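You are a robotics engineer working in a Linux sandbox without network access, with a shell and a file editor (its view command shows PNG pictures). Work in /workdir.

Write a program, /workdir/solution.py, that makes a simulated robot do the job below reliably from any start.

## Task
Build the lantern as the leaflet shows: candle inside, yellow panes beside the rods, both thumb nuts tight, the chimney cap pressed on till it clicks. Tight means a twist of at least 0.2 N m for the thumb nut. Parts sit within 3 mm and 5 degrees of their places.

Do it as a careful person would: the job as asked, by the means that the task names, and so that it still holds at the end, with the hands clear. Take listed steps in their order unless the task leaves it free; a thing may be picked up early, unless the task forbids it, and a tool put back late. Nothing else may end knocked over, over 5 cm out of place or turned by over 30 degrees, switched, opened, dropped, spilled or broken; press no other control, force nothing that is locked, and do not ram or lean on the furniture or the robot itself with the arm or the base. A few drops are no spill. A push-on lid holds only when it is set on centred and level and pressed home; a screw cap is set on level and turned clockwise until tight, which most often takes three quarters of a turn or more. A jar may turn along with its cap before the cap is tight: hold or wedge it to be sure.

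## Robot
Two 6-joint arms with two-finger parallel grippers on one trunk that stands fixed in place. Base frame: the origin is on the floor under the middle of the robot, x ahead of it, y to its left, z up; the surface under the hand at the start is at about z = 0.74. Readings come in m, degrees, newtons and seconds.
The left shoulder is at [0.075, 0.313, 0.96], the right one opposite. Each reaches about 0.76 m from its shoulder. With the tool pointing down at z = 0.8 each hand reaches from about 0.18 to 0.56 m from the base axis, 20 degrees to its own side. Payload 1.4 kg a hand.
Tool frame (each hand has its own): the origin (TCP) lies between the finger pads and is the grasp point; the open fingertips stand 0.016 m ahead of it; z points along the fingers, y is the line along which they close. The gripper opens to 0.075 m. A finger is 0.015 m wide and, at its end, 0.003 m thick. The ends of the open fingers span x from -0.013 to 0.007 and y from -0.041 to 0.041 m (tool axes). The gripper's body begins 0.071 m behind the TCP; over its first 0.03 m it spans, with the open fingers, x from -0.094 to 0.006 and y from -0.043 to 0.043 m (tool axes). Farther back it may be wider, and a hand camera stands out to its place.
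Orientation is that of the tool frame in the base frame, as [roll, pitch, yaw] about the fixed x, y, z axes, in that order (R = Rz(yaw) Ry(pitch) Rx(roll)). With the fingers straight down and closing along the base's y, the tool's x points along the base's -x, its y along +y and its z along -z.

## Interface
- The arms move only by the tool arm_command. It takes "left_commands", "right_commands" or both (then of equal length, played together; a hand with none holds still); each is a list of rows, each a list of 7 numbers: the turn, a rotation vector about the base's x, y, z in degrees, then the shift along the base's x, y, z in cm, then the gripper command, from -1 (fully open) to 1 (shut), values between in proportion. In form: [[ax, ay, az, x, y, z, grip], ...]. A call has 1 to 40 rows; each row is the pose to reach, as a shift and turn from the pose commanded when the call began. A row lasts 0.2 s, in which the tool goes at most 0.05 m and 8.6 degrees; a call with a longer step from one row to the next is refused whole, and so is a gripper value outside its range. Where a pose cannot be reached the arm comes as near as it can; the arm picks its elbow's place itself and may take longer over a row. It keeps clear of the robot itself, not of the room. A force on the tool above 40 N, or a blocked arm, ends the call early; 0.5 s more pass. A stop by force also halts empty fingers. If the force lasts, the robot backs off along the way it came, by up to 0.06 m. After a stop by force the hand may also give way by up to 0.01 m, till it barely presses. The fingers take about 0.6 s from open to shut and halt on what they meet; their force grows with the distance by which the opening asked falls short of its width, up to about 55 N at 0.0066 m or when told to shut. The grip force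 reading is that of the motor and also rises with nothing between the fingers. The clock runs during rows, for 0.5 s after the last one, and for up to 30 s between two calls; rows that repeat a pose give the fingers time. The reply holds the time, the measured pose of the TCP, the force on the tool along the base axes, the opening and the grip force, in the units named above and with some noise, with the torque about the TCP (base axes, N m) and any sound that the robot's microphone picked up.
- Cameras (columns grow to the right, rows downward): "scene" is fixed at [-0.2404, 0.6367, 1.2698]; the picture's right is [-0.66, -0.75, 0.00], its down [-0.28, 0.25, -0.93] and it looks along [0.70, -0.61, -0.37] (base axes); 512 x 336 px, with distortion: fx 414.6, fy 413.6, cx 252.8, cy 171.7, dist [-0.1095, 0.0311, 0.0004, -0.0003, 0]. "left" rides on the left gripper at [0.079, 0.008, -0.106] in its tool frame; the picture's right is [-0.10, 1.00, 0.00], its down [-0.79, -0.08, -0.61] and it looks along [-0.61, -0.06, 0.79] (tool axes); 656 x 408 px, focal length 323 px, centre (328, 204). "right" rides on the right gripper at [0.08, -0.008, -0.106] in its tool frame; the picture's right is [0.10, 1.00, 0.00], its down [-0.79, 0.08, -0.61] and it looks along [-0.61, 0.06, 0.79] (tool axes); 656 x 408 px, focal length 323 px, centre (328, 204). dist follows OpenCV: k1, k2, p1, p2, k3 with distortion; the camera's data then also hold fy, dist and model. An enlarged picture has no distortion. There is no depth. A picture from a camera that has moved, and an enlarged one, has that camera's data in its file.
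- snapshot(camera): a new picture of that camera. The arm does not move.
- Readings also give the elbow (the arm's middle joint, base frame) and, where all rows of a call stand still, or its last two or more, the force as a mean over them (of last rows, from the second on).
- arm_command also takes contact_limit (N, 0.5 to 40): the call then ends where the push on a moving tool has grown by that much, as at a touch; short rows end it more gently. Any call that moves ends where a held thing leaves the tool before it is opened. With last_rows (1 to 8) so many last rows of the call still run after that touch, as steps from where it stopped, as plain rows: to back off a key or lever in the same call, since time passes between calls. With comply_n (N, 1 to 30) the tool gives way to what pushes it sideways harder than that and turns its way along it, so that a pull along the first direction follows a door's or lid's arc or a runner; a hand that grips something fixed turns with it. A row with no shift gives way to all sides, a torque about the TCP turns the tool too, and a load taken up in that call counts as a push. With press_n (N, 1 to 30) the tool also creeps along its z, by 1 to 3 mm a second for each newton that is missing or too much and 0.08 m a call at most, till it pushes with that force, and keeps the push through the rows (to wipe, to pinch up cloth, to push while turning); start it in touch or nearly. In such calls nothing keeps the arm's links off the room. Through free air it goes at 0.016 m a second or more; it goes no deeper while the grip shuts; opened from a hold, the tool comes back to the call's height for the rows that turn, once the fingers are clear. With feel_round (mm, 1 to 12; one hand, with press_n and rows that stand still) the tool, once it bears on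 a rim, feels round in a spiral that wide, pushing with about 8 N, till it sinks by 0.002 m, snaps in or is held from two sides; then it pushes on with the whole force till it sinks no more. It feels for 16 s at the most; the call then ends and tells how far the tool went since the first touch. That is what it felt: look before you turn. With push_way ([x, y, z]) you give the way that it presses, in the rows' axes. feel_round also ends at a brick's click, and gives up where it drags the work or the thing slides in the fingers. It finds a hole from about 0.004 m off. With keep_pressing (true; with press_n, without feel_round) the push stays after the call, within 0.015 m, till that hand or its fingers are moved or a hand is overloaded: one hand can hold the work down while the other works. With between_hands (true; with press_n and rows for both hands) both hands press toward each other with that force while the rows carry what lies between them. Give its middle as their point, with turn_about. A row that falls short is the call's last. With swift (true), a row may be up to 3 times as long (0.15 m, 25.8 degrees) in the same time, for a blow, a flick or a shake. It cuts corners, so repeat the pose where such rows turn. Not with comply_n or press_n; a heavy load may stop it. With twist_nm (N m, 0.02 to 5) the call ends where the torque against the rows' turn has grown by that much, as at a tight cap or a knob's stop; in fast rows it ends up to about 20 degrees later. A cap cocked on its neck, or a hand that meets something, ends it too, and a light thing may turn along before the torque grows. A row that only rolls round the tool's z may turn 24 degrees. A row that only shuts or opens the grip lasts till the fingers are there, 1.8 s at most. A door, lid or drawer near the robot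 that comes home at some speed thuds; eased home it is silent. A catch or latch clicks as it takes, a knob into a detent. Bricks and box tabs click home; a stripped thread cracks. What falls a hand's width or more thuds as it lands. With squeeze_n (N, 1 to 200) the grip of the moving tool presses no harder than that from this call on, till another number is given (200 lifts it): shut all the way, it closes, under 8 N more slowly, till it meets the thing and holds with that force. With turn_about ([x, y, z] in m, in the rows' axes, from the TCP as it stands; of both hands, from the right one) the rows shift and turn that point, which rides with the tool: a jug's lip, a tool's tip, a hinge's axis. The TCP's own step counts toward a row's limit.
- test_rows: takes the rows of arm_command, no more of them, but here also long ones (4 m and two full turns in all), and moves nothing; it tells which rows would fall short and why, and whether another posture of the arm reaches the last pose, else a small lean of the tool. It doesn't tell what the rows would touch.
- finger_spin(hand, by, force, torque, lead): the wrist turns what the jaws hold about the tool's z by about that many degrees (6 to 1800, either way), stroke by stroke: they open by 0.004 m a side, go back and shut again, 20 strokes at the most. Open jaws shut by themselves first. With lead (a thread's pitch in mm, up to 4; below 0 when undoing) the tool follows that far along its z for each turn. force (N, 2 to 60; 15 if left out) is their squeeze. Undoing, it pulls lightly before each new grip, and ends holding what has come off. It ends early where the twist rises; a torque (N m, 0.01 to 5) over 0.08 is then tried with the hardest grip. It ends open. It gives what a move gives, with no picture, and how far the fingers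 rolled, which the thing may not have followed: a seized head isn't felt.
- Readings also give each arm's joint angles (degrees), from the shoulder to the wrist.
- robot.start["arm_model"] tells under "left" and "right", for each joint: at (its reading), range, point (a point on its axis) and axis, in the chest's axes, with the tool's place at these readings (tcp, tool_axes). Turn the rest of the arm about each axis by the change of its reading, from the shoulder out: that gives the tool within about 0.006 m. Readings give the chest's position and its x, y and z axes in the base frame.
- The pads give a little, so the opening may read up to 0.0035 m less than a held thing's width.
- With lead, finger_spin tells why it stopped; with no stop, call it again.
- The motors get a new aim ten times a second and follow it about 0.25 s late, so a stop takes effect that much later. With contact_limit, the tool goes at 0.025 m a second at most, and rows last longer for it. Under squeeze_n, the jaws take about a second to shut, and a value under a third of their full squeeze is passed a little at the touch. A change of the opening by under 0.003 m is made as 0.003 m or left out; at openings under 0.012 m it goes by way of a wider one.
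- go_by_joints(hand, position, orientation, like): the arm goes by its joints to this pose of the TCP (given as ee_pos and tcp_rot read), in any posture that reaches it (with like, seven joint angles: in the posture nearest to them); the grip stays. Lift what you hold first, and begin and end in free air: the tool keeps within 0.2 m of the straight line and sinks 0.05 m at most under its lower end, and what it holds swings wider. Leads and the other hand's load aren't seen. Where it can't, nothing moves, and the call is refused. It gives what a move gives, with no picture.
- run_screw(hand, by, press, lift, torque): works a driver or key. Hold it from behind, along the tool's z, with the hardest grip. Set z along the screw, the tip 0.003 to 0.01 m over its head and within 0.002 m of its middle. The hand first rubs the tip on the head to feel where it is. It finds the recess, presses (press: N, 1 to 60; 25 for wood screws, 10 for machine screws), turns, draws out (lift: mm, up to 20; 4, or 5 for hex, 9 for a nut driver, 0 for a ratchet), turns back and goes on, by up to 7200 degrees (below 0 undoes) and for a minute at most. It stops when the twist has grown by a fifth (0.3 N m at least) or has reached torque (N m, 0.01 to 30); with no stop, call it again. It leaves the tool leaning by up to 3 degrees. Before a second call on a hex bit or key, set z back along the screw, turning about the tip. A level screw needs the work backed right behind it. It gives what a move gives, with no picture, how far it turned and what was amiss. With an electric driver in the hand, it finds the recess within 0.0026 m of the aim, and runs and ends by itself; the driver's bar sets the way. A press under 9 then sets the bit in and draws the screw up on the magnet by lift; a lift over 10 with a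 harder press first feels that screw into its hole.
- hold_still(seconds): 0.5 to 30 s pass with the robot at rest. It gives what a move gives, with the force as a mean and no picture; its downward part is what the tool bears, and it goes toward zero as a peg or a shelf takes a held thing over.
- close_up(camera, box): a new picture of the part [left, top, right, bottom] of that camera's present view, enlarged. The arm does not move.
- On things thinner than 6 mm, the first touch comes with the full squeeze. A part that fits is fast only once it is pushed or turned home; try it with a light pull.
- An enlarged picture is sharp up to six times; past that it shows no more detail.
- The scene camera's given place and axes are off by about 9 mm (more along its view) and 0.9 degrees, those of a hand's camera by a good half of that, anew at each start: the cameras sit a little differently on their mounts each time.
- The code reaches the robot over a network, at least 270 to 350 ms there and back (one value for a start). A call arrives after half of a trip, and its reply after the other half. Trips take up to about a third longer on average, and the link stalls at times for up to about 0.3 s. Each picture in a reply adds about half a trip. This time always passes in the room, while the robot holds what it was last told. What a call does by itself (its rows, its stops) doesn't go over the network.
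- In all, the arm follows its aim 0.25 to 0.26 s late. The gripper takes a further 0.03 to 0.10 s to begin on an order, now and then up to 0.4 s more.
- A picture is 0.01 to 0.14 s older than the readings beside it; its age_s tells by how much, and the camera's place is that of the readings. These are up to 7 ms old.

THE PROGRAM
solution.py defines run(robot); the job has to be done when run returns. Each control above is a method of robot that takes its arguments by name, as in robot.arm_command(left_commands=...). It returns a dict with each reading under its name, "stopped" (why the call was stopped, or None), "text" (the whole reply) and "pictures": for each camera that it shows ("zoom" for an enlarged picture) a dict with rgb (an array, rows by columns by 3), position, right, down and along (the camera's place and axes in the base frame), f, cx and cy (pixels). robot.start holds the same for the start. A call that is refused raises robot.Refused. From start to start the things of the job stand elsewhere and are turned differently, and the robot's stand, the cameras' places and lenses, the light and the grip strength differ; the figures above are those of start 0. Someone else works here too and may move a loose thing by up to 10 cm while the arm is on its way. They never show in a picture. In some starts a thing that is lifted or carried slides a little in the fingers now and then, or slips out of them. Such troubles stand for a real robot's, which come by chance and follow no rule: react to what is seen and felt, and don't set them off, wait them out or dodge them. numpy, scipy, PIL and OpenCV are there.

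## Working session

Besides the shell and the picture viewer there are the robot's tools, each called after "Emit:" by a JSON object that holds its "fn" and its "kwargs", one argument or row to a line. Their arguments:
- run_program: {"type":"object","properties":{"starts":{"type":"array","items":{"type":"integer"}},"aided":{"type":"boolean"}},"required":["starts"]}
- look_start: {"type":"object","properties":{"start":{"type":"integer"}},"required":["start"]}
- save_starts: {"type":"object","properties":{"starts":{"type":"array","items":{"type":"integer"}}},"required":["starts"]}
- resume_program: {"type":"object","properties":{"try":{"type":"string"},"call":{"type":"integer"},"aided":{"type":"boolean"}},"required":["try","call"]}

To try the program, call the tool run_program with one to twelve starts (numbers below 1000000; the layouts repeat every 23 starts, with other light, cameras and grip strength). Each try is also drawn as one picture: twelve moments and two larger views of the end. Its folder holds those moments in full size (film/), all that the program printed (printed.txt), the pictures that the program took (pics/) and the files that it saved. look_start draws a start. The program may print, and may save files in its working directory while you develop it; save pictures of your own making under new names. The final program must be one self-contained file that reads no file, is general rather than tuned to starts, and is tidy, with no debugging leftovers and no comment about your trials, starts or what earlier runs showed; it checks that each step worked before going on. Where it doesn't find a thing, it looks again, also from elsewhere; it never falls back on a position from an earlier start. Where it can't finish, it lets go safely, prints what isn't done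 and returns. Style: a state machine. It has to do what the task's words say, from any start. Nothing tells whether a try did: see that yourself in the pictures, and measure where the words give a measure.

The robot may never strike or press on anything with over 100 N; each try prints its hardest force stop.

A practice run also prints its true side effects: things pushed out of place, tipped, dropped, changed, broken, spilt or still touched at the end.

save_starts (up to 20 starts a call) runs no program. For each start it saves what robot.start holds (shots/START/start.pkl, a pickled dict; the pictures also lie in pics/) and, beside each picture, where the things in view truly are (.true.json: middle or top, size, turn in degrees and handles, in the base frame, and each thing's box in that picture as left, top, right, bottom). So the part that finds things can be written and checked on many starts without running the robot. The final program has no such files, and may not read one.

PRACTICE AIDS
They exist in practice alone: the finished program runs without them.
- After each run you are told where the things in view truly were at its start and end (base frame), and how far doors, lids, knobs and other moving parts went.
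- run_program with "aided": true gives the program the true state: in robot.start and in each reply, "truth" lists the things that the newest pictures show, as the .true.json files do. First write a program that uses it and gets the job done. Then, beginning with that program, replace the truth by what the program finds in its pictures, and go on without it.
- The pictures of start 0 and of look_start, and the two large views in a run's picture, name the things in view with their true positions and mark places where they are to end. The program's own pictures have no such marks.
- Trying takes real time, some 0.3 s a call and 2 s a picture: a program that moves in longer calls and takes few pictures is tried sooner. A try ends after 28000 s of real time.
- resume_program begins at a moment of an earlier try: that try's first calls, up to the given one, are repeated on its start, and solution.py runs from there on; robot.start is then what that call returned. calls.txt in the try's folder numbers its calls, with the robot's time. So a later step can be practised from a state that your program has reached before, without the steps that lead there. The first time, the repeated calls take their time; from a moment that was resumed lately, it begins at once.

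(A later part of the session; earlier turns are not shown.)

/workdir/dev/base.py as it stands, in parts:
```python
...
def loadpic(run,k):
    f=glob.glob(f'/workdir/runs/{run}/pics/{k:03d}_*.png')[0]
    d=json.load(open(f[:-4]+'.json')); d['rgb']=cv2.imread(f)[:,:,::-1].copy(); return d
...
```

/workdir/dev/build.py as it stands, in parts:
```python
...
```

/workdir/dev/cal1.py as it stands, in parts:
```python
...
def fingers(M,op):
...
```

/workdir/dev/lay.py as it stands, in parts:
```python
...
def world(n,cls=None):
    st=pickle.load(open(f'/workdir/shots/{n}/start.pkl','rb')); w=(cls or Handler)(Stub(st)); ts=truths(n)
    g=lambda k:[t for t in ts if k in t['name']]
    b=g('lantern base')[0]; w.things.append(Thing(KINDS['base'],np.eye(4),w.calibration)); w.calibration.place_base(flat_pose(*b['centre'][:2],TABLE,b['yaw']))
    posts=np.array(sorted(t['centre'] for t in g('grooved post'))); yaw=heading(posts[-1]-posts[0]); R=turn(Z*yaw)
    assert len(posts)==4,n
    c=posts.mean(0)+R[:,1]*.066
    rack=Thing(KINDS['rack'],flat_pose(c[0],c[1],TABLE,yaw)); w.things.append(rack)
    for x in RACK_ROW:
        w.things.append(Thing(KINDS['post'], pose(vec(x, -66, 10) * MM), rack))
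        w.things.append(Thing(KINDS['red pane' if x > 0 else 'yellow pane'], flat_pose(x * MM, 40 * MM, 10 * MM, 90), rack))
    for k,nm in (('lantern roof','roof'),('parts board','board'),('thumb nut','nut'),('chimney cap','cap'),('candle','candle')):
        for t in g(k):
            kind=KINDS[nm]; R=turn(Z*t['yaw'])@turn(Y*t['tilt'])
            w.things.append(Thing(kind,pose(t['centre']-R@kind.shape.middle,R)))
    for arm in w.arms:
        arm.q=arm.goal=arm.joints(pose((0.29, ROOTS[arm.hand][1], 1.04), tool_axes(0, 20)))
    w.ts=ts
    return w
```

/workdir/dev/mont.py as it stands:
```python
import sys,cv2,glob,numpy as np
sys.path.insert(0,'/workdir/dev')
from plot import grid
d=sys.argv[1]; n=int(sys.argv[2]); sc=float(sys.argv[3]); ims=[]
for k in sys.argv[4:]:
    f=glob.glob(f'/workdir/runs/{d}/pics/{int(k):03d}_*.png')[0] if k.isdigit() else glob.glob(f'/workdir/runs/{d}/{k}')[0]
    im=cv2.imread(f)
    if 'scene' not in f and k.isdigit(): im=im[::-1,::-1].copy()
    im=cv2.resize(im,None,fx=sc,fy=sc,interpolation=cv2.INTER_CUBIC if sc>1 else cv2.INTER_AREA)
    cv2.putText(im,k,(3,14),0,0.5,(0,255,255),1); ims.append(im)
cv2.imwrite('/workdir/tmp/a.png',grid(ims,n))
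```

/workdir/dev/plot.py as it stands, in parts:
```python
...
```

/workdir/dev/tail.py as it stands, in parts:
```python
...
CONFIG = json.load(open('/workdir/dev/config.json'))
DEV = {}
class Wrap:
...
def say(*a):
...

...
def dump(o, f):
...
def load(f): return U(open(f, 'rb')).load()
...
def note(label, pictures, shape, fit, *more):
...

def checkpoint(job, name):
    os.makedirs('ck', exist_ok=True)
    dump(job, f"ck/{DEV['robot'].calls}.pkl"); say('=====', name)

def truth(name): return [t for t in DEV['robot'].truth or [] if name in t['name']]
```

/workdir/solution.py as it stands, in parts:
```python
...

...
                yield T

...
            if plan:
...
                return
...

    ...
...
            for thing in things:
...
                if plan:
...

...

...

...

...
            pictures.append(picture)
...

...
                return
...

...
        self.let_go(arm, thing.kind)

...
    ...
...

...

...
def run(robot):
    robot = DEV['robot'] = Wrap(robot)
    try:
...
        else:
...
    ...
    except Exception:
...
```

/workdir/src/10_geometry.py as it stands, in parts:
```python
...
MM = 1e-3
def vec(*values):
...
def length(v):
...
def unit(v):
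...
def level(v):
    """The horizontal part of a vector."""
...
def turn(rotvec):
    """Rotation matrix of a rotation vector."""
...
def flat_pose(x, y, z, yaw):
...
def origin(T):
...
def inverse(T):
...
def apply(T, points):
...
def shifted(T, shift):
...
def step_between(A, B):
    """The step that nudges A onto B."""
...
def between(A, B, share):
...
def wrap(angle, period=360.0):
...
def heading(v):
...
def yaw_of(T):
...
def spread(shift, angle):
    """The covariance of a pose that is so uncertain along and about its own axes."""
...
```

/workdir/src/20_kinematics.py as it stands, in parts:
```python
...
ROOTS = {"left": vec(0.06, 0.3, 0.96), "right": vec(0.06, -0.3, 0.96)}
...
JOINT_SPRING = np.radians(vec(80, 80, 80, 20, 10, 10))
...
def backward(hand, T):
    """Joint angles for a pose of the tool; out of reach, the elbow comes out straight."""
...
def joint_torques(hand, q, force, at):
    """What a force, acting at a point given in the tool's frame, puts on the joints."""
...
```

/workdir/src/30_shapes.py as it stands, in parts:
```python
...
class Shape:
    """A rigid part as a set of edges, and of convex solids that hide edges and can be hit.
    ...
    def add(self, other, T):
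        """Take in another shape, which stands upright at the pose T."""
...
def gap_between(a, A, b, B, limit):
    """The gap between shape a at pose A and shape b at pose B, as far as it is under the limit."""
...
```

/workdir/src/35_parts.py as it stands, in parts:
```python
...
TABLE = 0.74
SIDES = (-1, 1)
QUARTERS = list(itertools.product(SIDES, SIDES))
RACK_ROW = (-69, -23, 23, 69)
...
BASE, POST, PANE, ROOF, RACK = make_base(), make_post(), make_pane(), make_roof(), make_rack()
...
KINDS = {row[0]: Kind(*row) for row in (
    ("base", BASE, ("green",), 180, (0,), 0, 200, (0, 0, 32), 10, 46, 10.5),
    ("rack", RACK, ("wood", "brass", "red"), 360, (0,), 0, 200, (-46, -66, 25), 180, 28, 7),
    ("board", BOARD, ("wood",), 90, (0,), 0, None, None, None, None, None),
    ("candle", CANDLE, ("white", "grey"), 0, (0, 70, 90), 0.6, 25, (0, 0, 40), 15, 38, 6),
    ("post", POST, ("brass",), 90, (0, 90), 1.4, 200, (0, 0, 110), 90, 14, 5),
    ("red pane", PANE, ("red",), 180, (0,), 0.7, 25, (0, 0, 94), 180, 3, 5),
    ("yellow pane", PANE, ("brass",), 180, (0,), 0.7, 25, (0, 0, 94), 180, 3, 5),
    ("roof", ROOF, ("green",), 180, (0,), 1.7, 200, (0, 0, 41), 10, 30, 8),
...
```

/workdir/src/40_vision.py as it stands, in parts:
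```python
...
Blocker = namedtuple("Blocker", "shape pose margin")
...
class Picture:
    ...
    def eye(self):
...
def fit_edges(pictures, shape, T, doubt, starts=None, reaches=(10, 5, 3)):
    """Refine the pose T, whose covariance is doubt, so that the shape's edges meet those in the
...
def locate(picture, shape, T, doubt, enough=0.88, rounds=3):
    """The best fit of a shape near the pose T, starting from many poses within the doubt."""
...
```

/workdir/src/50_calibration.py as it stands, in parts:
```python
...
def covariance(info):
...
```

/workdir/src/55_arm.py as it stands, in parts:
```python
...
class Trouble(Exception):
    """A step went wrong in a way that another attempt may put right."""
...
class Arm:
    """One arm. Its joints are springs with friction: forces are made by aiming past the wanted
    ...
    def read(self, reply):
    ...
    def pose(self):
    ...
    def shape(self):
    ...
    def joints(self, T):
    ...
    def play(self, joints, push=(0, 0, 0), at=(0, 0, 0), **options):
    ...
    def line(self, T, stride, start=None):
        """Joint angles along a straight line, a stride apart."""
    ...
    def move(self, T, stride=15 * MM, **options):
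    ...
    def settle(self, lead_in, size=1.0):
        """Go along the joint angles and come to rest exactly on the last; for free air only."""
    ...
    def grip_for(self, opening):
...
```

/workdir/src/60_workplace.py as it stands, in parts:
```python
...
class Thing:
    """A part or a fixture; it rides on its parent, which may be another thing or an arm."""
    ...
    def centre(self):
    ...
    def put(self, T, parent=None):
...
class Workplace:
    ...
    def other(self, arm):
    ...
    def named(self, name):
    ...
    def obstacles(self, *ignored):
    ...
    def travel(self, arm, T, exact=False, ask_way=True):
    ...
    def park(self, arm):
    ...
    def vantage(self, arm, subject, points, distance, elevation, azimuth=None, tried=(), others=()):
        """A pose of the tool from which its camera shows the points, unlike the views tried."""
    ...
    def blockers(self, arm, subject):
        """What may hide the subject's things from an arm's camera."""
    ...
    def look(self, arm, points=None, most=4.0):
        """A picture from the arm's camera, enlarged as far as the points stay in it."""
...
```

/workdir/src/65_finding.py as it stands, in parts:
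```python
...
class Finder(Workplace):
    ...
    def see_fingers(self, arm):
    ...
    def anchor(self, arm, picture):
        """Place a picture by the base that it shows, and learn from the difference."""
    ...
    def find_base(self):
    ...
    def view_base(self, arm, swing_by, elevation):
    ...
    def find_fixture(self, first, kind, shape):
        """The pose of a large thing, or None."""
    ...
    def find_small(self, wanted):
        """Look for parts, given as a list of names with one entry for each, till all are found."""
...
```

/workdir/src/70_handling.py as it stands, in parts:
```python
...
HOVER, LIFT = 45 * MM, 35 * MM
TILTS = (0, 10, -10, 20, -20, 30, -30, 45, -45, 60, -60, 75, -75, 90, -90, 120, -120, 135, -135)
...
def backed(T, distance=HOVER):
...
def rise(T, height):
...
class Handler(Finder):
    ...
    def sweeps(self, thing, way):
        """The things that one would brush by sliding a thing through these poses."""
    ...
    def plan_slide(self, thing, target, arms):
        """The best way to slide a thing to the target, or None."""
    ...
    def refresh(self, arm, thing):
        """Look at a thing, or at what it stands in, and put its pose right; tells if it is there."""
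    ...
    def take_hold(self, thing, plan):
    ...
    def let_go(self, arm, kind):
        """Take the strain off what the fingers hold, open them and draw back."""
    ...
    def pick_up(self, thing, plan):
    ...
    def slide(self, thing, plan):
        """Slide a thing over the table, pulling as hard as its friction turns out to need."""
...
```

```bash
cd /workdir && cat > src/75_fitting.py <<'E'
# ---------------------------------------------------------------- fitting parts

WORK_SPOT = flat_pose(0.31, 0, TABLE, -45)
SPARE_SPOTS = [(0.3, -0.27), (0.3, -0.34), (0.24, -0.22), (0.3, -0.41), (0.3, 0.27), (0.3, 0.34)]

# Where the parts go on the base (x, y and z in millimetres, and yaw), how high above its place
# a part first meets the lantern, and the tilts of the tool with which it may be put there.
Fitting = namedtuple("Fitting", "places entry tilts")
FITTINGS = {
    "candle": Fitting([(0, 0, 24, 0)], 10 * MM, TILTS[:7]),
    "post": Fitting([(50 * i, 50 * j, 6, 0) for i, j in QUARTERS], 18 * MM, TILTS[:7]),
    "red pane": Fitting([(0, 50 * j, 24, 0) for j in SIDES], 106 * MM, TILTS[:5]),
    "yellow pane": Fitting([(50 * i, 0, 24, 90) for i in SIDES], 106 * MM, TILTS[:5]),
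    "roof": Fitting([(0, 0, 130, 0)], 16 * MM, TILTS[:7]),
    "nut": Fitting([(80.1 * i, 0, 133.4, 0) for i in SIDES], 12.6 * MM, (0,)),
    "cap": Fitting([(0, 0, 179.6, 0)], 12.4 * MM, (0,))}


def places_of(name):
    return [flat_pose(x * MM, y * MM, z * MM, yaw) for x, y, z, yaw in FITTINGS[name].places]


class Fitter(Handler):
    """Puts parts into their places, while the other hand's camera watches."""

    def spare_places(self, thing):
        """Free places on the table for a part: upright ones, then those in which it lies."""
        others = self.obstacles(thing)
        for lean, (x, y) in itertools.product((0, 90), SPARE_SPOTS):
            R = turn(Z * 90) @ turn(Y * lean) if lean else np.eye(3)
            low = (thing.shape.corners @ R.T)[:, 2].min()
            T = pose((x, y, TABLE - low), R)
            if min(gap_between(thing.shape, T, o.shape, o.pose, 0.04) for o in others) > 0.039:
                yield T

    def set_aside(self, thing):
        """Set a part down where it is out of the way and easy to take."""
        for target in self.spare_places(thing):
            plan = self.plan(thing, target, self.arms)
            if plan:
                self.pick_up(thing, plan)
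                self.put_down(plan.arm, plan.end)
                return
        raise Trouble(f"no way to take the {thing.kind.name}")

    def put_down(self, arm, T):
        thing = arm.held
        tool = T @ inverse(thing.local)
        self.travel(arm, rise(tool, 18 * MM), exact=True)
        arm.move(rise(tool, -4 * MM), 4 * MM)
        thing.put(shifted(T, level(origin(thing.pose) - origin(T))))
        self.let_go(arm, thing.kind)

    def fetch(self, things, place, arms):
        """Pick up one of the parts in a grip that suits its place on the base."""
        fitting = FITTINGS[things[0].kind.name]
        for _ in range(4):
            for thing in things:
                plan = self.plan(thing, self.base.pose @ place, arms, fitting.tilts, fitting.entry + LIFT / 2)
                if plan:
                    self.pick_up(thing, plan)
                    return plan.arm, inverse(self.base.pose) @ plan.end
            self.set_aside(things[0])
        raise Trouble(f"no grip suits the {things[0].kind.name}")

    def holding(self, arm, place, height):
        """The tool's pose that has the held part so high over its place."""
        return rise(self.base.pose @ place, height) @ inverse(arm.held.local)

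    def offset(self, arm, place):
        """Where the held part is from its place."""
        return origin(arm.held.pose) - origin(self.base.pose @ place)

    def stand_by(self, arm, place, height):
        """Bring the held part over its place, and the other hand to where it sees it."""
        thing, watcher, T = arm.held, self.other(arm), self.holding(arm, place, height)
        points = apply(T @ thing.local, thing.shape.skin)
        points = points[points[:, 2] < points[:, 2].min() + 30 * MM]
        azimuth = heading(self.base.centre - ROOTS[watcher.hand])
        view = self.vantage(watcher, [thing], points, 0.27, 38, azimuth, others=[Blocker(arm.shape, T, 25 * MM)])
        self.travel(arm, T, exact=True)
        self.travel(watcher, view)

    def measure(self, arm):
        """Find how the held part truly lies in the fingers."""
        thing, pictures = arm.held, []
        points = np.vstack([apply(thing.pose, thing.shape.corners), apply(self.base.pose, BASE.corners)])
        for viewer in (self.other(arm), arm):
            picture = self.look(viewer, points, 2.5)
            self.anchor(viewer, picture)
            pictures.append(picture)
        for viewer, picture in zip((self.other(arm), arm), pictures):
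            picture.blockers = self.blockers(viewer, [thing])
        T, doubt = thing.pose, spread(2.5 * MM, 1.5)
        starts = [locate(picture, thing.shape, T, doubt, 0.8).pose for picture in pictures]
        fit = fit_edges(pictures, thing.shape, T, doubt, starts, (6, 4, 3))
        note(f"measure {thing.kind.name}", pictures, thing.shape, fit, step_between(T, fit.pose), np.sqrt(np.diag(covariance(fit.info))), against_truth(self, thing, fit.pose))  #DBG
        if fit.share < 0.6:
            raise Trouble(f"the {thing.kind.name} is not seen in the fingers")
        thing.put(fit.pose, arm)

    def enter(self, arm, place):
        """Lower the held part till its lower end has gone into its place."""
        entry = FITTINGS[arm.held.kind.name].entry
        self.stand_by(arm, place, entry + 14 * MM)
        for _ in range(8):
            self.measure(arm)
            arm.settle(arm.line(self.holding(arm, place, entry + 5 * MM), 6 * MM), Arm.GENTLY)
            say("poised", self.offset(arm, place) * 1e3 - Z * entry * 1e3, (arm.q - arm.goal).round(2))  #DBG
            arm.move(self.holding(arm, place, entry - 8 * MM), 2.5 * MM)
            say("lowered", self.offset(arm, place) * 1e3 - Z * entry * 1e3, (arm.q - arm.goal).round(2))  #DBG
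            if self.offset(arm, place)[2] < entry - 3.5 * MM:
                return
            arm.move(self.holding(arm, place, entry + 10 * MM), 6 * MM)
        raise Trouble(f"the {arm.held.kind.name} does not go in")

    def lower_home(self, arm, place):
        thing = arm.held
        arm.move(self.holding(arm, place, -5 * MM), 6 * MM)
        say("home", self.offset(arm, place) * 1e3, (arm.q - arm.goal).round(2))  #DBG
        if self.offset(arm, place)[2] > 2 * MM:
            raise Trouble(f"the {thing.kind.name} does not go home")
        thing.parent, thing.local, thing.fitted = self.base, place, True
        self.let_go(arm, thing.kind)

    def open_places(self, name):
        taken = [origin(thing.local) for thing in self.named(name) if thing.fitted]
        return [T for T in places_of(name) if all(length(origin(T) - spot) > 20 * MM for spot in taken)]

    def loose(self, name):
        return [thing for thing in self.named(name) if not thing.fitted]
E
cat > src/80_job.py <<'E'
# ---------------------------------------------------------------- the job


class Job(Fitter):
    """The state machine: each state does one step and names the next."""

    def survey(self):
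        for arm in self.arms:
            self.see_fingers(arm)
        self.park(self.left)
        self.find_base()
        for arm in (self.right, self.left):
            for swing_by, elevation in ((0, 50), (-40, 45), (40, 55), (0, 72)):
                self.view_base(arm, swing_by, elevation)
            self.park(arm)
        self.find_rack()
        for name in ("roof", "board"):
            self.things.append(Thing(KINDS[name], self.find_fixture(self.right, KINDS[name], KINDS[name].shape)))
        self.find_small(["nut", "nut", "cap", "candle"])
        return "draw_base"

    def find_rack(self):
        full = Shape().add(RACK, np.eye(4))
        for x in RACK_ROW:
            full.add(POST, pose(vec(x, -66, 10) * MM))
        rack = Thing(KINDS["rack"], self.find_fixture(self.left, KINDS["rack"], full))
        self.things.append(rack)
        self.rack_home = rack.pose
        for x in RACK_ROW:
            self.things.append(Thing(KINDS["post"], pose(vec(x, -66, 10) * MM), rack))
            self.things.append(Thing(KINDS["red pane" if x > 0 else "yellow pane"], flat_pose(x * MM, 40 * MM, 10 * MM, 90), rack))

    def draw_base(self):
        base = self.base
        target = flat_pose(*origin(WORK_SPOT), yaw_of(base.pose) + wrap(yaw_of(WORK_SPOT) - yaw_of(base.pose), 180))
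        miss = step_between(target, base.pose)
        say("base miss", miss)  #DBG
        if length(miss[:3]) < 12 * MM and abs(miss[5]) < 6:
            return "set_candle"
        in_the_way = self.sweeps(base, [between(base.pose, target, share) for share in np.linspace(0, 1, 12)])
        if in_the_way:
            self.set_aside(in_the_way[0])
        else:
            self.slide(base, self.plan_slide(base, target, self.arms))
        return "draw_base"

    def set_part(self, name, arms):
        """Put one more part of a kind in; tells if there was one left."""
        places = self.open_places(name)
        if places:
            place = max(places, key=lambda T: length(apply(self.base.pose, origin(T)) - ROOTS[arms[0].hand]))
            things = sorted(self.loose(name), key=lambda thing: thing.centre[0])
            arm, place = self.fetch(things, place, arms)
            checkpoint(self, f"holding {name}", arm.hand, place)  #DBG
            self.enter(arm, place)
            self.lower_home(arm, place)
        return bool(places)

    def set_candle(self):
        return "set_candle" if self.set_part("candle", [self.right, self.left]) else "set_posts"

    def set_posts(self):
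        return "set_posts" if self.set_part("post", [self.left]) else "done"
E
cat > dev/main.py <<'E'
def against_truth(w, thing, T):
    """the fitted pose's centre relative to the base, less the true one (base axes, mm)"""
    b = truth('lantern base'); nm = {'post': 'grooved post', 'red pane': 'red glass', 'yellow pane': 'yellow glass', 'candle': 'candle', 'roof': 'lantern roof', 'nut': 'thumb nut', 'cap': 'chimney cap'}[thing.kind.name]
    ts = truth(nm)
    if not b or not ts: return ''
    rel = apply(T, thing.shape.middle) - w.base.centre
    t = min(ts, key=lambda t: length(np.subtract(t['centre'], b[0]['centre']) - rel))
    return f"vs truth {((rel - np.subtract(t['centre'], b[0]['centre'])) * 1e3).round(1)} tilt {t.get('tilt')}"

def checkpoint(job, name, *more):
    os.makedirs('ck', exist_ok=True); job.more = more
    dump(job, f"ck/{DEV['robot'].calls}.pkl"); say('=====', name)

def run(robot):
    robot = DEV['robot'] = Wrap(robot)
    try:
        if 'ck' in CONFIG:
            job = load('/workdir/runs/' + CONFIG['ck'] + '.pkl'); robot.calls = int(CONFIG['ck'].split('/')[-1])
            if 'do' in CONFIG: exec(open(f"/workdir/dev/{CONFIG['do']}.py").read(), globals(), globals().update(job=job, robot=robot) or globals())
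            state = CONFIG.get('state', getattr(job, 'state', 'draw_base'))
        else:
            job, state = Job(robot), 'survey'
        while state != 'done' and state != CONFIG.get('until'):
            job.state = state; checkpoint(job, state)
            state = getattr(job, state)()
        job.state = state; checkpoint(job, state)
    except Exception:
        import traceback; say(traceback.format_exc())
    print(' ' * 2500)
E
python3 dev/build.py until=set_posts
```

```text
1974 lines
```

Emit:
{"fn": "run_program", "kwargs": {
  "starts": [0],
  "aided": true
}}

```text
start 0: the program ran to its end; ended at 149 s after 62 calls; force stops 0; side effects: none; picture: runs/016_start0/film.png
truly, at the start (base frame, m): lantern base middle [0.486, 0.076, 0.813], turned -106.0 degrees; grooved post middle [0.591, 0.258, 0.812], turned -90.0 degrees; grooved post middle [0.545, 0.258, 0.812], turned -90.0 degrees; grooved post middle [0.499, 0.258, 0.812], turned -90.0 degrees; grooved post middle [0.453, 0.258, 0.812], turned -90.0 degrees; red glass pane middle [0.589, 0.364, 0.802], turned -90.0 degrees; red glass pane middle [0.543, 0.364, 0.802], turned -90.0 degrees; yellow glass pane middle [0.5, 0.364, 0.802], turned -90.0 degrees; yellow glass pane middle [0.454, 0.364, 0.802], turned -90.0 degrees; pillar candle middle [0.371, -0.104, 0.77], turned -67.0 degrees; lantern roof middle [0.603, -0.239, 0.781], turned -95.0 degrees; thumb nut middle [0.39, -0.193, 0.747], turned 150.0 degrees; thumb nut middle [0.491, -0.257, 0.757], turned 85.0 degrees; chimney cap middle [0.479, -0.353, 0.757], turned 7.0 degrees; teal t-shirt middle [0.503, 0.589, 0.772], its own corners (two of the hem, then the upper outer ends) [[0.424, 0.585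, 0.741], [0.496, 0.593, 0.741], [0.552, 0.491, 0.741], [0.448, 0.666, 0.741]], the middle of its top edge [0.587, 0.567, 0.745], 20% lying open; square parts board middle [0.568, -0.236, 0.745], turned -95.0 degrees
truly, at the end (base frame, m): lantern base middle [0.406, 0.035, 0.813], turned -85.0 degrees; grooved post middle [0.591, 0.258, 0.812], turned -90.0 degrees; grooved post middle [0.545, 0.258, 0.812], turned -90.0 degrees; grooved post middle [0.499, 0.258, 0.812], turned -90.0 degrees; grooved post middle [0.453, 0.258, 0.812], turned -90.0 degrees; red glass pane middle [0.589, 0.364, 0.802], turned -90.0 degrees; red glass pane middle [0.543, 0.364, 0.802], turned -90.0 degrees; yellow glass pane middle [0.5, 0.364, 0.802], turned -90.0 degrees; yellow glass pane middle [0.454, 0.364, 0.802], turned -90.0 degrees; pillar candle middle [0.306, -0.27, 0.77], turned -98.0 degrees; lantern roof middle [0.603, -0.239, 0.781], turned -95.0 degrees; thumb nut middle [0.39, -0.193, 0.747], turned 150.0 degrees; thumb nut middle [0.491, -0.257, 0.757], turned 85.0 degrees; chimney cap middle [0.479, -0.353, 0.757], turned 7.0 degrees; square parts board middle [0.568, -0.236, 0.745], turned -95.0 degrees; striped cloth middle [0.477, -0.515, 0.761], its own corners [[0.583, -0.501, 0.753], [0.55, -0.593, 0.741], [0.472, -0.566, 0.788], [0.414, -0.419, 0.741]], 25% lying open
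```

```bash
cd /workdir && tail -n +24 runs/016_start0/trace.txt
```

```text
45 t96 wick 0.81884956 0.3 [[ 364.8 -104.3  740.6] yaw 0.1 lean 0.3]
45 t96 found candle [[ 364.8 -104.3  740.6] yaw 0.1 lean 0.3]
45 t96 ===== draw_base
45 t96 base miss [ -66.7  -174.53    0.      0.      0.    -60.98]
47 t105 refresh candle share 0.81 n 203 [[ 365.2 -104.7  740.1] yaw 0.1 lean 0.5] [ 0.41 -0.4  -0.43 -0.03  0.15 -0.  ]
48 t109 at grasp [-0.75  0.72 -1.27  0.15 -0.11 -0.21]
50 t112 shut 0.0367 [-0.29  0.32 -0.7   0.15 -0.02 -0.11]
56 t126 ===== draw_base
56 t126 base miss [ -66.7  -174.53    0.      0.      0.    -60.98]
58 t135 anchor share 0.95 n 573 [[481.1  75.8 740.3] yaw 74.0 lean 0.0] [-0.29 -0.63  0.35 -0.03 -0.03 -0.01] 
59 t140 at grasp [-0.86  0.61 -1.02  0.02 -0.08 -0.06]
61 t142 shut 0.0457 [ 0.31 -0.37  0.59  0.12  0.02 -0.06]
61 t142 slide [-170.8638  -76.0473    0.    ] 3 [-185.22   -0.85   32.6    10.58    0.14   60.09]
62 t149 Traceback (most recent call last):
  File "solution.py", line 1970, in run
    state = getattr(job, state)()
  File "solution.py", line 1852, in draw_base
    self.slide(base, self.plan_slide(base, target, self.arms))
    ~~~~~~~~~~^^^^^^^^^^^^^^^^^^^^^^^^^^^^^^^^^^^^^^^^^^^^^^^^
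  File "solution.py", line 1655, in slide
    arm.play(arm.line(end, 8 * MM, start), unit(way) * force - Z, middle)
    ~~~~~~~~^^^^^^^^^^^^^^^^^^^^^^^^^^^^^^^^^^^^^^^^^^^^^^^^^^^^^^^^^^^^^
  File "solution.py", line 992, in play
    self.send([self.aim(q, push, at) for q in joints], **options)
    ~~~~~~~~~^^^^^^^^^^^^^^^^^^^^^^^^^^^^^^^^^^^^^^^^^^^^^^^^^^^^
  File "solution.py", line 988, in send
    raise Trouble(f"the {self.hand} arm stopped: {reply['stopped'] or 'out of reach'}")
<run_path>.Trouble: the left arm stopped: stopped in row 30 (left hand): the held thing left the tool; the commanded pose is now the measured one
```

```bash
cd /workdir && tail -n 5 runs/016_start0/replies.txt; ls runs/016_start0/film; grep -c . runs/016_start0/calls.txt; tail -3 runs/016_start0/calls.txt | cut -c1-600
```

```text
#58 close_up {'camera': 'left', 'box': [13.120000000000005, 4.0800000000000125, 656.0, 403.91999999999996]} 1.02 times; it has an f, cx and cy of its own
#59 arm_command {'left_commands': 15} t: 139.6 | left_ee_pos: [0.4837, 0.0732, 0.7879] | left_tcp_rot: [-180.0, 11.1, 145.6] | left_force: [0.3, -0.6, 0.3] | left_moment: [-0.04, -0.02, 0.02] | left_opening: 0.068 | left_gripper_force: 0.0 | left_joint angles: [28.3, 55.5, 0.0, 66.2, 47.3, 88.8, -6.0] | right_ee_pos: [0.3085, -0.2673, 0.8291] | right_tcp_rot: [179.6, 3.5, -179.1] | right_force: [-0.9, 0.2, -0.6] | right_moment: [0.0, -0.02, -0.01] | right_opening: 0.0498 | right_gripper_force: 0.1 | right_joint angles: [6.5, 11.9, 0.0, 127.4, 37.2, 90.0, 5.6]
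#60 arm_command {'left_commands': 1, 'squeeze_n': 200} t: 141.2 | left_ee_pos: [0.4821, 0.0724, 0.7861] | left_tcp_rot: [-179.8, 11.0, 145.5] | left_force: [-2.6, 2.3, 0.1] | left_moment: [-0.17, 0.11, 0.01] | left_opening: 0.0457 | left_gripper_force: 55.3 | left_joint angles: [28.4, 55.5, 0.0, 66.6, 47.0, 88.6, -6.0] | right_ee_pos: [0.3085, -0.2673, 0.8291] | right_tcp_rot: [179.6, 3.5, -179.1] | right_force: [-0.1, 0.8, -0.7] | right_moment: [-0.04, -0.04, -0.04] | right_opening: 0.0498 | right_gripper_force: 0.1 | right_joint angles: [6.5, 11.9, 0.0, 127.4, 37.2, 90.0, 5.6]
#61 arm_command {'left_commands': 2} t: 142.4 | left_ee_pos: [0.4824, 0.0729, 0.7861] | left_tcp_rot: [-179.9, 11.0, 145.6] | left_force: [1.2, -0.5, -0.4] | left_mean force: [1.17, -0.53, 0.13] | left_moment: [-0.04, 0.08, 0.01] | left_opening: 0.0457 | left_gripper_force: 55.5 | left_joint angles: [28.4, 55.5, 0.0, 66.6, 47.0, 88.7, -6.0] | right_ee_pos: [0.3086, -0.2673, 0.8292] | right_tcp_rot: [179.6, 3.5, -179.1] | right_force: [-1.2, -0.5, -0.4] | right_mean force: [-0.08, -0.22, -0.76] | right_moment: [-0.01, -0.03, -0.03] | right_opening: 0.0498 | right_gripper_force: 0.0 | right_joint angles: [6.5, 11.9, 0.0, 127.4, 37.2, 90.0, 5.6]
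#62 arm_command {'left_commands': 31} t: 149.1 | left_ee_pos: [0.3085, -0.0104, 0.7812] | left_tcp_rot: [-178.4, 7.4, -158.9] | left_force: [0.4, -0.8, -0.3] | left_moment: [-0.01, -0.15, -0.05] | left_opening: 0.0 | left_gripper_force: 33.0 | left_joint angles: [48.1, 38.8, 0.0, 98.8, 38.2, 96.3, 68.8] | right_ee_pos: [0.3087, -0.2672, 0.8293] | right_tcp_rot: [179.6, 3.5, -179.1] | right_force: [-0.8, 0.0, -1.0] | right_moment: [-0.02, -0.05, 0.0] | right_opening: 0.0498 | right_gripper_force: 0.0 | right_joint angles: [6.5, 11.9, 0.0, 127.4, 37.2, 90.0, 5.6] | stopped in row 30 (left hand): the held thing left the tool; the commanded pose is now the measured one
00_0s.png
01_18s.png
02_24s.png
03_37s.png
04_49s.png
05_64s.png
06_73s.png
07_93s.png
08_111s.png
09_126s.png
10_135s.png
11_149s.png
62
60 141.2 s arm_command
61 142.4 s arm_command
62 149.1 s arm_command
```

View /workdir/runs/016_start0/film.png

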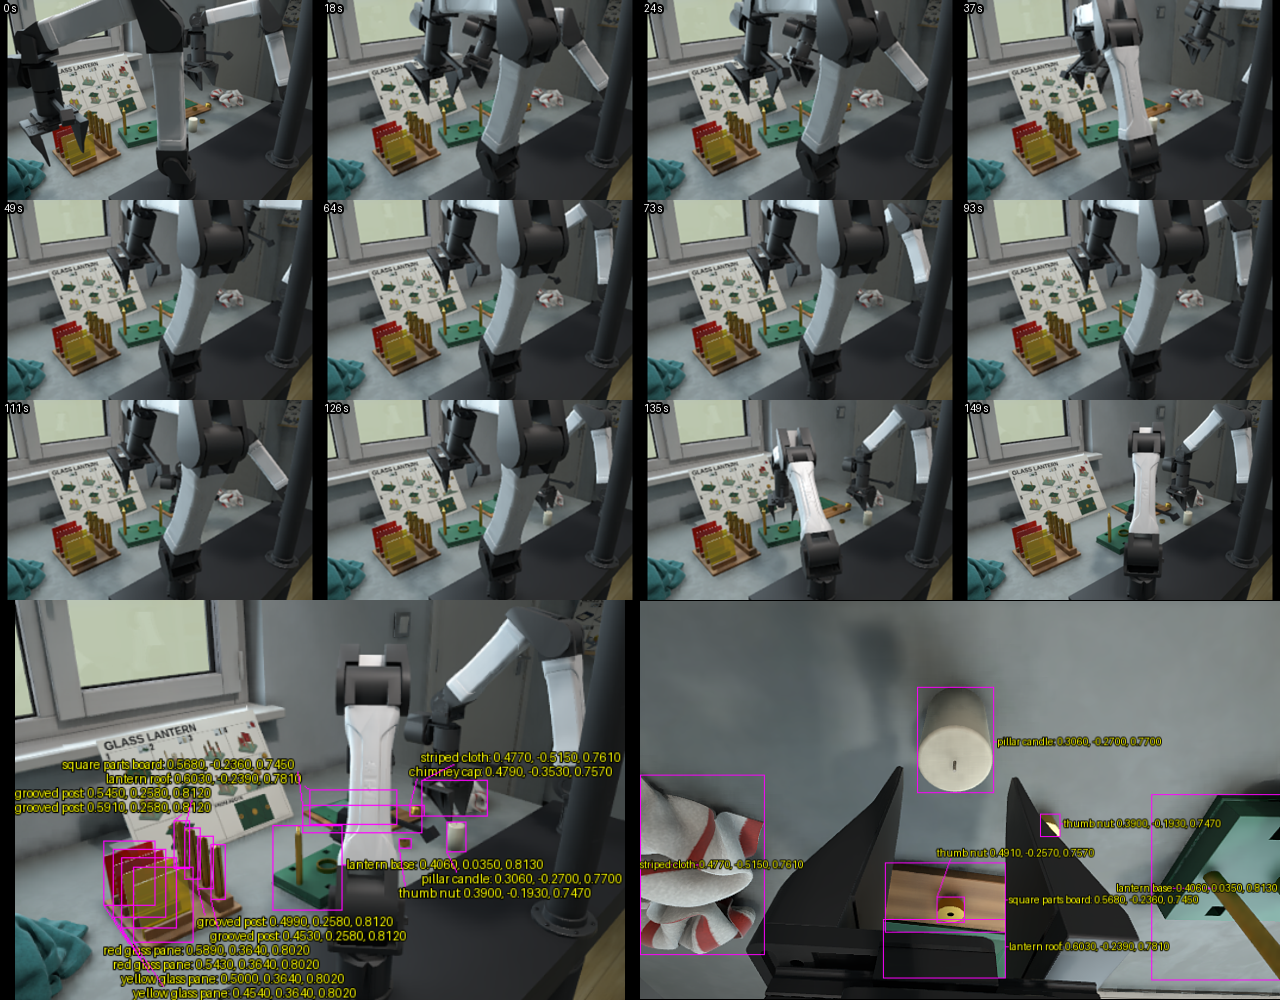

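```bash
cd /workdir && cat > dev/x1.py <<'E'
base=job.base
target = flat_pose(*origin(WORK_SPOT), yaw_of(base.pose) + wrap(yaw_of(WORK_SPOT) - yaw_of(base.pose), 180))
plan=job.plan_slide(base,target,job.arms); arm=plan.arm
job.take_hold(base,plan)
local = inverse(arm.pose) @ base.pose
end, middle = plan.end @ inverse(local), origin(local)
force=4.0
for k in range(12):
    start=arm.pose; way=level(apply(end, middle) - apply(start, middle))
    if length(way)<4*MM: break
    goal=between(start,end,min(1,25*MM/length(way)))
    arm.play(arm.line(goal,6*MM,start)+[arm.joints(goal)],unit(way)*force-Z,middle)
    left=level(apply(goal, middle) - apply(arm.pose, middle))
    tq=(backward(arm.hand,arm.commanded)-arm.q)*JOINT_SPRING
    J=np.array([joint_torques(arm.hand,arm.q,f,middle) for f in np.eye(3)]).T
    say('seg',force,left*1e3,step_between(goal,arm.pose),arm.opening,'F',np.linalg.lstsq(J[:3],tq[:3],rcond=None)[0].round(1),tq.round(2).tolist())
    force=np.clip(force+100*left@unit(way),0,14)
    p=job.look(arm); 
E
python3 dev/build.py ck=016_start0/ck/56 do=x1 state=done
```

```text
1974 lines
```

Emit:
{"fn": "resume_program", "kwargs": {
  "try": "runs/016_start0",
  "call": 56,
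  "aided": true
}}

```text
start 0: the program ran to its end; ended at 170 s after 26 calls; force stops 0; side effects: none; picture: runs/017_start0/film.png
truly, at the start (base frame, m): lantern base middle [0.486, 0.076, 0.813], turned -106.0 degrees; grooved post middle [0.591, 0.258, 0.812], turned -90.0 degrees; grooved post middle [0.545, 0.258, 0.812], turned -90.0 degrees; grooved post middle [0.499, 0.258, 0.812], turned -90.0 degrees; grooved post middle [0.453, 0.258, 0.812], turned -90.0 degrees; red glass pane middle [0.589, 0.364, 0.802], turned -90.0 degrees; red glass pane middle [0.543, 0.364, 0.802], turned -90.0 degrees; yellow glass pane middle [0.5, 0.364, 0.802], turned -90.0 degrees; yellow glass pane middle [0.454, 0.364, 0.802], turned -90.0 degrees; pillar candle middle [0.371, -0.104, 0.77], turned -67.0 degrees; lantern roof middle [0.603, -0.239, 0.781], turned -95.0 degrees; thumb nut middle [0.39, -0.193, 0.747], turned 150.0 degrees; thumb nut middle [0.491, -0.257, 0.757], turned 85.0 degrees; chimney cap middle [0.479, -0.353, 0.757], turned 7.0 degrees; teal t-shirt middle [0.503, 0.589, 0.772], its own corners (two of the hem, then the upper outer ends) [[0.424, 0.585, 0.741], [0.496, 0.593, 0.741], [0.552, 0.491, 0.741], [0.448, 0.666, 0.741]], the middle of its top edge [0.587, 0.567, 0.745], 20% lying open; square parts board middle [0.568, -0.236, 0.745], turned -95.0 degrees
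truly, at the end (base frame, m): lantern base middle [0.359, 0.009, 0.813], turned -90.0 degrees; grooved post middle [0.591, 0.258, 0.812], turned -90.0 degrees; grooved post middle [0.545, 0.258, 0.812], turned -90.0 degrees; grooved post middle [0.499, 0.258, 0.812], turned -90.0 degrees; grooved post middle [0.453, 0.258, 0.812], turned -90.0 degrees; red glass pane middle [0.589, 0.364, 0.802], turned -90.0 degrees; red glass pane middle [0.543, 0.364, 0.802], turned -90.0 degrees; yellow glass pane middle [0.5, 0.364, 0.802], turned -90.0 degrees; yellow glass pane middle [0.454, 0.364, 0.802], turned -90.0 degrees; pillar candle middle [0.306, -0.27, 0.77], turned -98.0 degrees; lantern roof middle [0.603, -0.239, 0.781], turned -95.0 degrees; thumb nut middle [0.39, -0.193, 0.747], turned 150.0 degrees; thumb nut middle [0.491, -0.257, 0.757], turned 85.0 degrees; chimney cap middle [0.479, -0.353, 0.757], turned 7.0 degrees; square parts board middle [0.568, -0.236, 0.745], turned -95.0 degrees; striped cloth middle [0.477, -0.515, 0.761], its own corners [[0.583, -0.501, 0.753], [0.55, -0.593, 0.741], [0.472, -0.566, 0.788], [0.414, -0.419, 0.741]], 25% lying open
```

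```bash
cd /workdir && ls -d runs/* | tail -2; cat $(ls -d runs/* | tail -1)/trace.txt
```

```text
runs/016_start0
runs/017_start0
58 t135 anchor share 0.95 n 575 [[481.2  76.1 740.8] yaw 74.0 lean 0.1] [ 0.05 -0.62  0.84 -0.06 -0.04 -0.01] 
59 t140 at grasp [ 0.94  0.27  0.51  0.04  0.04 -0.06]
61 t142 shut 0.0456 [-0.3  -0.05 -0.27  0.14 -0.06 -0.06]
62 t145 seg 4 [-19.2015  -7.095    0.    ] [-11.57  14.44   2.19  -0.84  -2.32   1.37] 0.0451 F [-9.5 -2.9  2.4] [-3.4, 0.42, 2.03, 1.41, -0.81, 0.62]
64 t147 seg 6.043 [-17.3083  -6.3248   0.    ] [-11.62  11.68   3.43  -0.41  -2.06   2.53] 0.0451 F [-11.6  -2.9   3.1] [-3.93, 0.47, 2.55, 1.7, -1.13, 0.86]
66 t150 seg 7.882 [-12.7391  -3.8231   0.    ] [-9.27  7.52  3.86  0.37 -1.41  1.53] 0.0452 F [-12.5  -3.7   2.8] [-4.52, 0.67, 2.76, 1.86, -1.34, 0.72]
68 t152 seg 9.204 [-10.1507  -1.7633   0.    ] [-7.86  4.21  4.29  0.62 -1.09  1.12] 0.0456 F [-13.   -3.7   2.8] [-4.71, 0.74, 2.91, 2.03, -1.56, 0.61]
70 t155 seg 10.21 [-8.8339 -0.8393  0.    ] [-7.29  2.31  3.57  0.68 -0.89  1.44] 0.0457 F [-13.9  -3.3   2.8] [-4.83, 0.89, 3.21, 2.07, -1.77, 0.62]
72 t157 seg 11.06 [-8.3446  0.1298  0.    ] [-7.04  0.31  2.73  0.4  -1.04  2.21] 0.0457 F [-15.   -1.6   3.5] [-4.59, 0.94, 3.7, 2.08, -2.04, 0.67]
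74 t160 seg 11.83 [-8.7482  0.5772  0.    ] [-7.2  -0.42  2.83  0.82 -1.29  2.37] 0.0459 F [-13.   -3.8   0.9] [-4.92, 1.37, 3.06, 2.42, -2.19, 0.68]
76 t162 seg 12.64 [-3.3567  1.6863  0.    ] [-2.23 -1.62  1.59  0.71 -0.76  1.89] 0.0457 F [-11.2  -4.2  -1.2] [-4.58, 1.77, 2.71, 2.39, -2.34, 0.46]
78 t165 seg 12.91 [-3.4173  2.0645  0.    ] [-2.41 -1.9   2.08  1.13 -0.19  1.64] 0.0451 F [-12.8  -4.3  -0.4] [-5.08, 1.6, 2.82, 2.41, -2.31, 0.4]
80 t167 seg 13.18 [1.9441 5.1465 0.    ] [ 2.67 -3.5   1.22  1.2   1.17  0.91] 0.0442 F [-13.8  -2.2   1. ] [-4.84, 1.39, 3.23, 2.26, -2.17, 0.14]
82 t170 Traceback (most recent call last):
  File "solution.py", line 1964, in run
    if 'do' in CONFIG: exec(open(f"/workdir/dev/{CONFIG['do']}.py").read(), globals(), globals().update(job=job, robot=robot) or globals())
                       ~~~~^^^^^^^^^^^^^^^^^^^^^^^^^^^^^^^^^^^^^^^^^^^^^^^^^^^^^^^^^^^^^^^^^^^^^^^^^^^^^^^^^^^^^^^^^^^^^^^^^^^^^^^^^^^^^^^^
  File "<string>", line 12, in <module>
  File "solution.py", line 992, in play
    self.send([self.aim(q, push, at) for q in joints], **options)
    ~~~~~~~~~^^^^^^^^^^^^^^^^^^^^^^^^^^^^^^^^^^^^^^^^^^^^^^^^^^^^
  File "solution.py", line 988, in send
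    raise Trouble(f"the {self.hand} arm stopped: {reply['stopped'] or 'out of reach'}")
<run_path>.Trouble: the left arm stopped: stopped in row 4 (left hand): the held thing left the tool; the commanded pose is now the measured one
```

```bash
cd /workdir && ls -d runs/011*; sed -n '/^def run/,$p' runs/011_start3/solution.py | head -80; cat runs/011_start3/printed.txt | cut -c1-260 | head -40
```

```text
runs/011_start3
runs/011_start7
def run(robot):
    b=K(robot)
    b.go('left',[0.25,0.4,1.0],tool(0,15)); b.go('right',[0.25,-0.35,1.0],tool(0,15))
    b.snap('left'); b.snap('right')
    h='right'
    T=robot.start['truth']+b.log[-1][1]['truth']+b.log[-2][1]['truth']
    def where(n): return [np.array(t['centre']) for t in T if n in t['name']]
    for name,z in (('cap',5),('nut',5),('candle',3),('roof',1.5)):
        P=where(name)[0]; az0=np.degrees(np.arctan2(P[1]+.3,P[0]-.06))
        for az,el,dist in ((az0,65,.24),(az0-35,45,.25),(az0+35,35,.26)):
            v=view(h,P,az,el,dist) or view(h,P,az,el-10,dist+.06)
            if v: b.go(h,*v); b.look(h,P,z); print(name,b.n)
    b.go('right',[0.25,-0.35,1.0],tool(0,15))
    h='left'
    P=np.mean(where('post')+where('glass'),0); P[2]=0.8
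    for az,el,dist in ((0,50,.36),(-35,50,.36),(35,50,.36),(60,45,.36),(-60,45,.36)):
        v=view(h,P,az,el,dist)
        if v: b.go(h,*v); b.look(h,P,1.5); print('rack',b.n)
    b.go('left',[0.25,0.4,1.0],tool(0,15))
    tb=[t for t in T if 'base' in t['name']][0]; c=np.array(tb['centre']); y0=tb['yaw']+90
    h='right'; ty=y0+15
    b.go(h,[0.35,c[1]-.05,0.95],tool(ty,35)); b.go(h,[c[0],c[1],0.85],tool(ty,35)); b.snap(h)
    b.line(h,[0,0,-0.062]); b.snap(h); b.shut(h,1); b.shut(h,1); b.show(h)
    b.line(h,[0.31-c[0],0,0],step=.01); b.show(h); b.line(h,[0,-c[1],0],rv=[0,0,45-y0],step=.01); b.show(h); b.snap(h)
    b.shut(h,-1); b.line(h,[-.03,-.03,.12]); b.go('right',[0.2,-0.17,0.97],tool(45,20)); b.snap(h); b.snap('scene')
    b.go('left',[0.2,0.17,0.97],tool(-45,20)); b.snap('left')
    b.save(); print(' '*2000)
cap 7
cap 10
cap 13
nut 16
nut 19
nut 22
candle 25
candle 28
candle 31
roof 34
roof 37
roof 40
rack 44
rack 47
rack 50
 t 85.2 [0.4662, 0.0422, 0.7912] [179.9, 35.4, 176.7] F [-1.4, -2.2, 0.6] M [0.0, -0.03, -0.01] op 0.0 44.7 None [] 0
 t 89.3 [0.3205, 0.0416, 0.786] [-180.0, 34.9, 177.0] F [2.6, 3.0, -0.9] M [-0.04, 0.06, 0.05] op 0.0 44.8 None [] 0
 t 92.3 [0.3173, 0.0003, 0.7859] [179.9, 34.9, -120.3] F [1.6, 4.1, -1.6] M [-0.06, -0.01, -0.08] op 0.0 44.0 None [] 0
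                                                                                                                                                                                                                                                                    
```

```bash
cd /workdir && ls runs/017_start0/pics | grep png; python3 dev/mont.py 017_start0 3 0.6 1 2 4 7 10 11
```

```text
076_zoom.png
082_left.png
084_left.png
086_left.png
089_left.png
091_left.png
093_left.png
096_left.png
098_left.png
100_left.png
102_left.pngTraceback (most recent call last):
  File "/workdir/dev/mont.py", line 6, in <module>
    f=glob.glob(f'/workdir/runs/{d}/pics/{int(k):03d}_*.png')[0] if k.isdigit() else glob.glob(f'/workdir/runs/{d}/{k}')[0]
      ~~~~~~~~~~~~~~~~~~~~~~~~~~~~~~~~~~~~~~~~~~~~~~~~~~~~~~~^^^
IndexError: list index out of range
```

```bash
cd /workdir && python3 dev/mont.py 017_start0 3 0.65 76 82 89 96 100 102; tail -4 runs/011_start7/printed.txt | cut -c1-200
```

```text
 t 89.1 [0.4821, 0.0592, 0.7909] [178.8, 35.3, -151.4] F [-3.6, -0.6, 0.1] M [-0.1, -0.15, -0.25] op 0.0456 50.5 None [] 0
 t 93.7 [0.3168, 0.0548, 0.7886] [-179.7, 36.3, -151.3] F [0.1, 2.2, -1.1] M [0.04, -0.14, -0.07] op 0.0 38.4 stopped in row 18 (right hand): the held thing left the tool; the commanded pose is now th
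 t 95.8 [0.3156, 0.0037, 0.7871] [-179.8, 36.3, -120.4] F [0.9, 3.7, 0.9] M [-0.1, 0.04, -0.12] op 0.0 38.5 None [] 0
                                                                                                                                                                                                        
```

View /workdir/tmp/a.png

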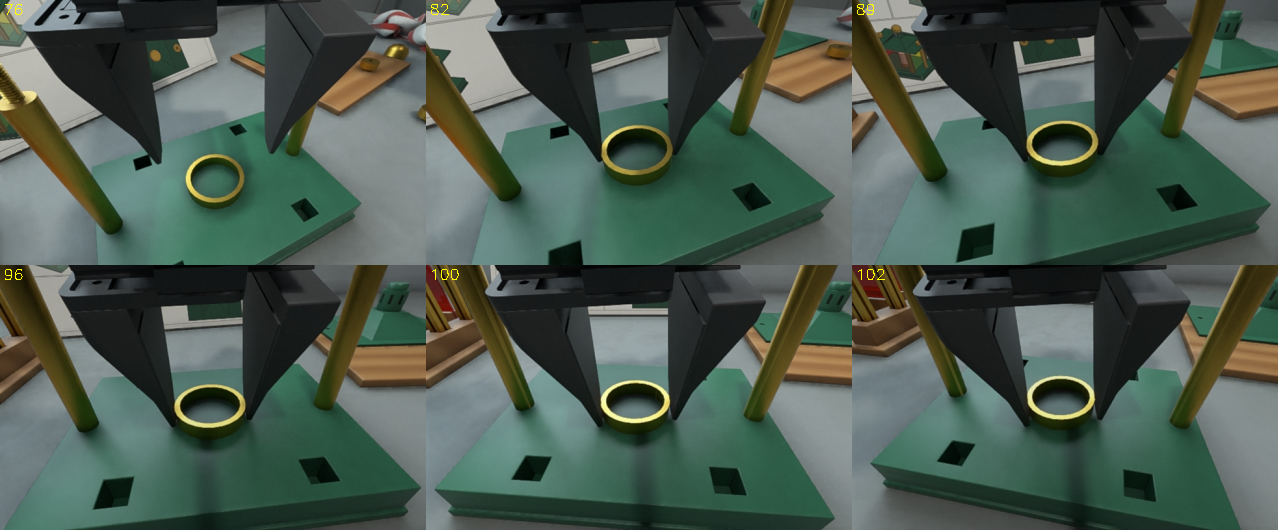

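```bash
cd /workdir && cat > dev/x1.py <<'E'
base=job.base
target = flat_pose(*origin(WORK_SPOT), yaw_of(base.pose) + wrap(yaw_of(WORK_SPOT) - yaw_of(base.pose), 180))
plan=job.plan_slide(base,target,job.arms); arm=plan.arm
arm.grip=arm.grip_for(12*MM)
job.travel(arm,backed(base.pose@plan.grip),exact=True)
job.refresh(arm,base)
T=rise(base.pose@plan.grip,-2*MM)
arm.move(T,8*MM); arm.play([arm.goal]*2,-Z*3)
say('in',step_between(T,arm.pose),arm.opening)
arm.grip=arm.grip_for(45*MM); arm.play([arm.goal]*4,-Z*3,squeeze_n=40)
say('spread',step_between(T,arm.pose),arm.opening); job.look(arm)
local = inverse(arm.pose) @ base.pose
end, middle = plan.end @ inverse(local), origin(local)+local[:3,2]*.03
force=10.0
for k in range(7):
    start=arm.pose; way=level(apply(end, middle) - apply(start, middle))
    if length(way)<4*MM: break
    goal=between(start,end,min(1,45*MM/length(way)))
    arm.play(arm.line(goal,8*MM,start),unit(way)*force-Z*3,middle)
    left=level(apply(goal, middle) - apply(arm.pose, middle))
    tq=(backward(arm.hand,arm.commanded)-arm.q)*JOINT_SPRING
    J=np.array([joint_torques(arm.hand,arm.q,f,middle) for f in np.eye(3)]).T
    force=np.clip(force+100*left@unit(way),0,20)
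    p=job.look(arm); b=truth('lantern base')[0]
    say('seg',force,left*1e3,step_between(goal,arm.pose),arm.opening,'F',np.linalg.lstsq(J[:3],tq[:3],rcond=None)[0].round(1),tq.round(2).tolist(),arm.pose@local,b['centre'],b['yaw']+180)
E
python3 dev/build.py ck=016_start0/ck/56 do=x1 state=done
```

```text
1974 lines
```

Emit:
{"fn": "resume_program", "kwargs": {
  "try": "runs/016_start0",
  "call": 56,
  "aided": true
}}

```text
start 0: the program ran to its end; ended at 167 s after 20 calls; force stops 0; side effects: none; picture: runs/018_start0/film.png
truly, at the start (base frame, m): lantern base middle [0.486, 0.076, 0.813], turned -106.0 degrees; grooved post middle [0.591, 0.258, 0.812], turned -90.0 degrees; grooved post middle [0.545, 0.258, 0.812], turned -90.0 degrees; grooved post middle [0.499, 0.258, 0.812], turned -90.0 degrees; grooved post middle [0.453, 0.258, 0.812], turned -90.0 degrees; red glass pane middle [0.589, 0.364, 0.802], turned -90.0 degrees; red glass pane middle [0.543, 0.364, 0.802], turned -90.0 degrees; yellow glass pane middle [0.5, 0.364, 0.802], turned -90.0 degrees; yellow glass pane middle [0.454, 0.364, 0.802], turned -90.0 degrees; pillar candle middle [0.371, -0.104, 0.77], turned -67.0 degrees; lantern roof middle [0.603, -0.239, 0.781], turned -95.0 degrees; thumb nut middle [0.39, -0.193, 0.747], turned 150.0 degrees; thumb nut middle [0.491, -0.257, 0.757], turned 85.0 degrees; chimney cap middle [0.479, -0.353, 0.757], turned 7.0 degrees; teal t-shirt middle [0.503, 0.589, 0.772], its own corners (two of the hem, then the upper outer ends) [[0.424, 0.585, 0.741], [0.496, 0.593, 0.741], [0.552, 0.491, 0.741], [0.448, 0.666, 0.741]], the middle of its top edge [0.587, 0.567, 0.745], 20% lying open; square parts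 board middle [0.568, -0.236, 0.745], turned -95.0 degrees
truly, at the end (base frame, m): lantern base middle [0.327, -0.01, 0.813], turned -113.0 degrees; grooved post middle [0.591, 0.258, 0.812], turned -90.0 degrees; grooved post middle [0.545, 0.258, 0.812], turned -90.0 degrees; grooved post middle [0.499, 0.258, 0.812], turned -90.0 degrees; grooved post middle [0.453, 0.258, 0.812], turned -90.0 degrees; red glass pane middle [0.589, 0.364, 0.802], turned -90.0 degrees; red glass pane middle [0.543, 0.364, 0.802], turned -90.0 degrees; yellow glass pane middle [0.5, 0.364, 0.802], turned -90.0 degrees; yellow glass pane middle [0.454, 0.364, 0.802], turned -90.0 degrees; pillar candle middle [0.306, -0.27, 0.77], turned -98.0 degrees; lantern roof middle [0.603, -0.239, 0.781], turned -95.0 degrees; thumb nut middle [0.39, -0.193, 0.747], turned 150.0 degrees; thumb nut middle [0.491, -0.257, 0.757], turned 85.0 degrees; chimney cap middle [0.479, -0.353, 0.757], turned 7.0 degrees; square parts board middle [0.568, -0.236, 0.745], turned -95.0 degrees; striped cloth middle [0.477, -0.515, 0.761], its own corners [[0.583, -0.501, 0.753], [0.55, -0.593, 0.741], [0.472, -0.566, 0.788], [0.414, -0.419, 0.741]], 25% lying open
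```

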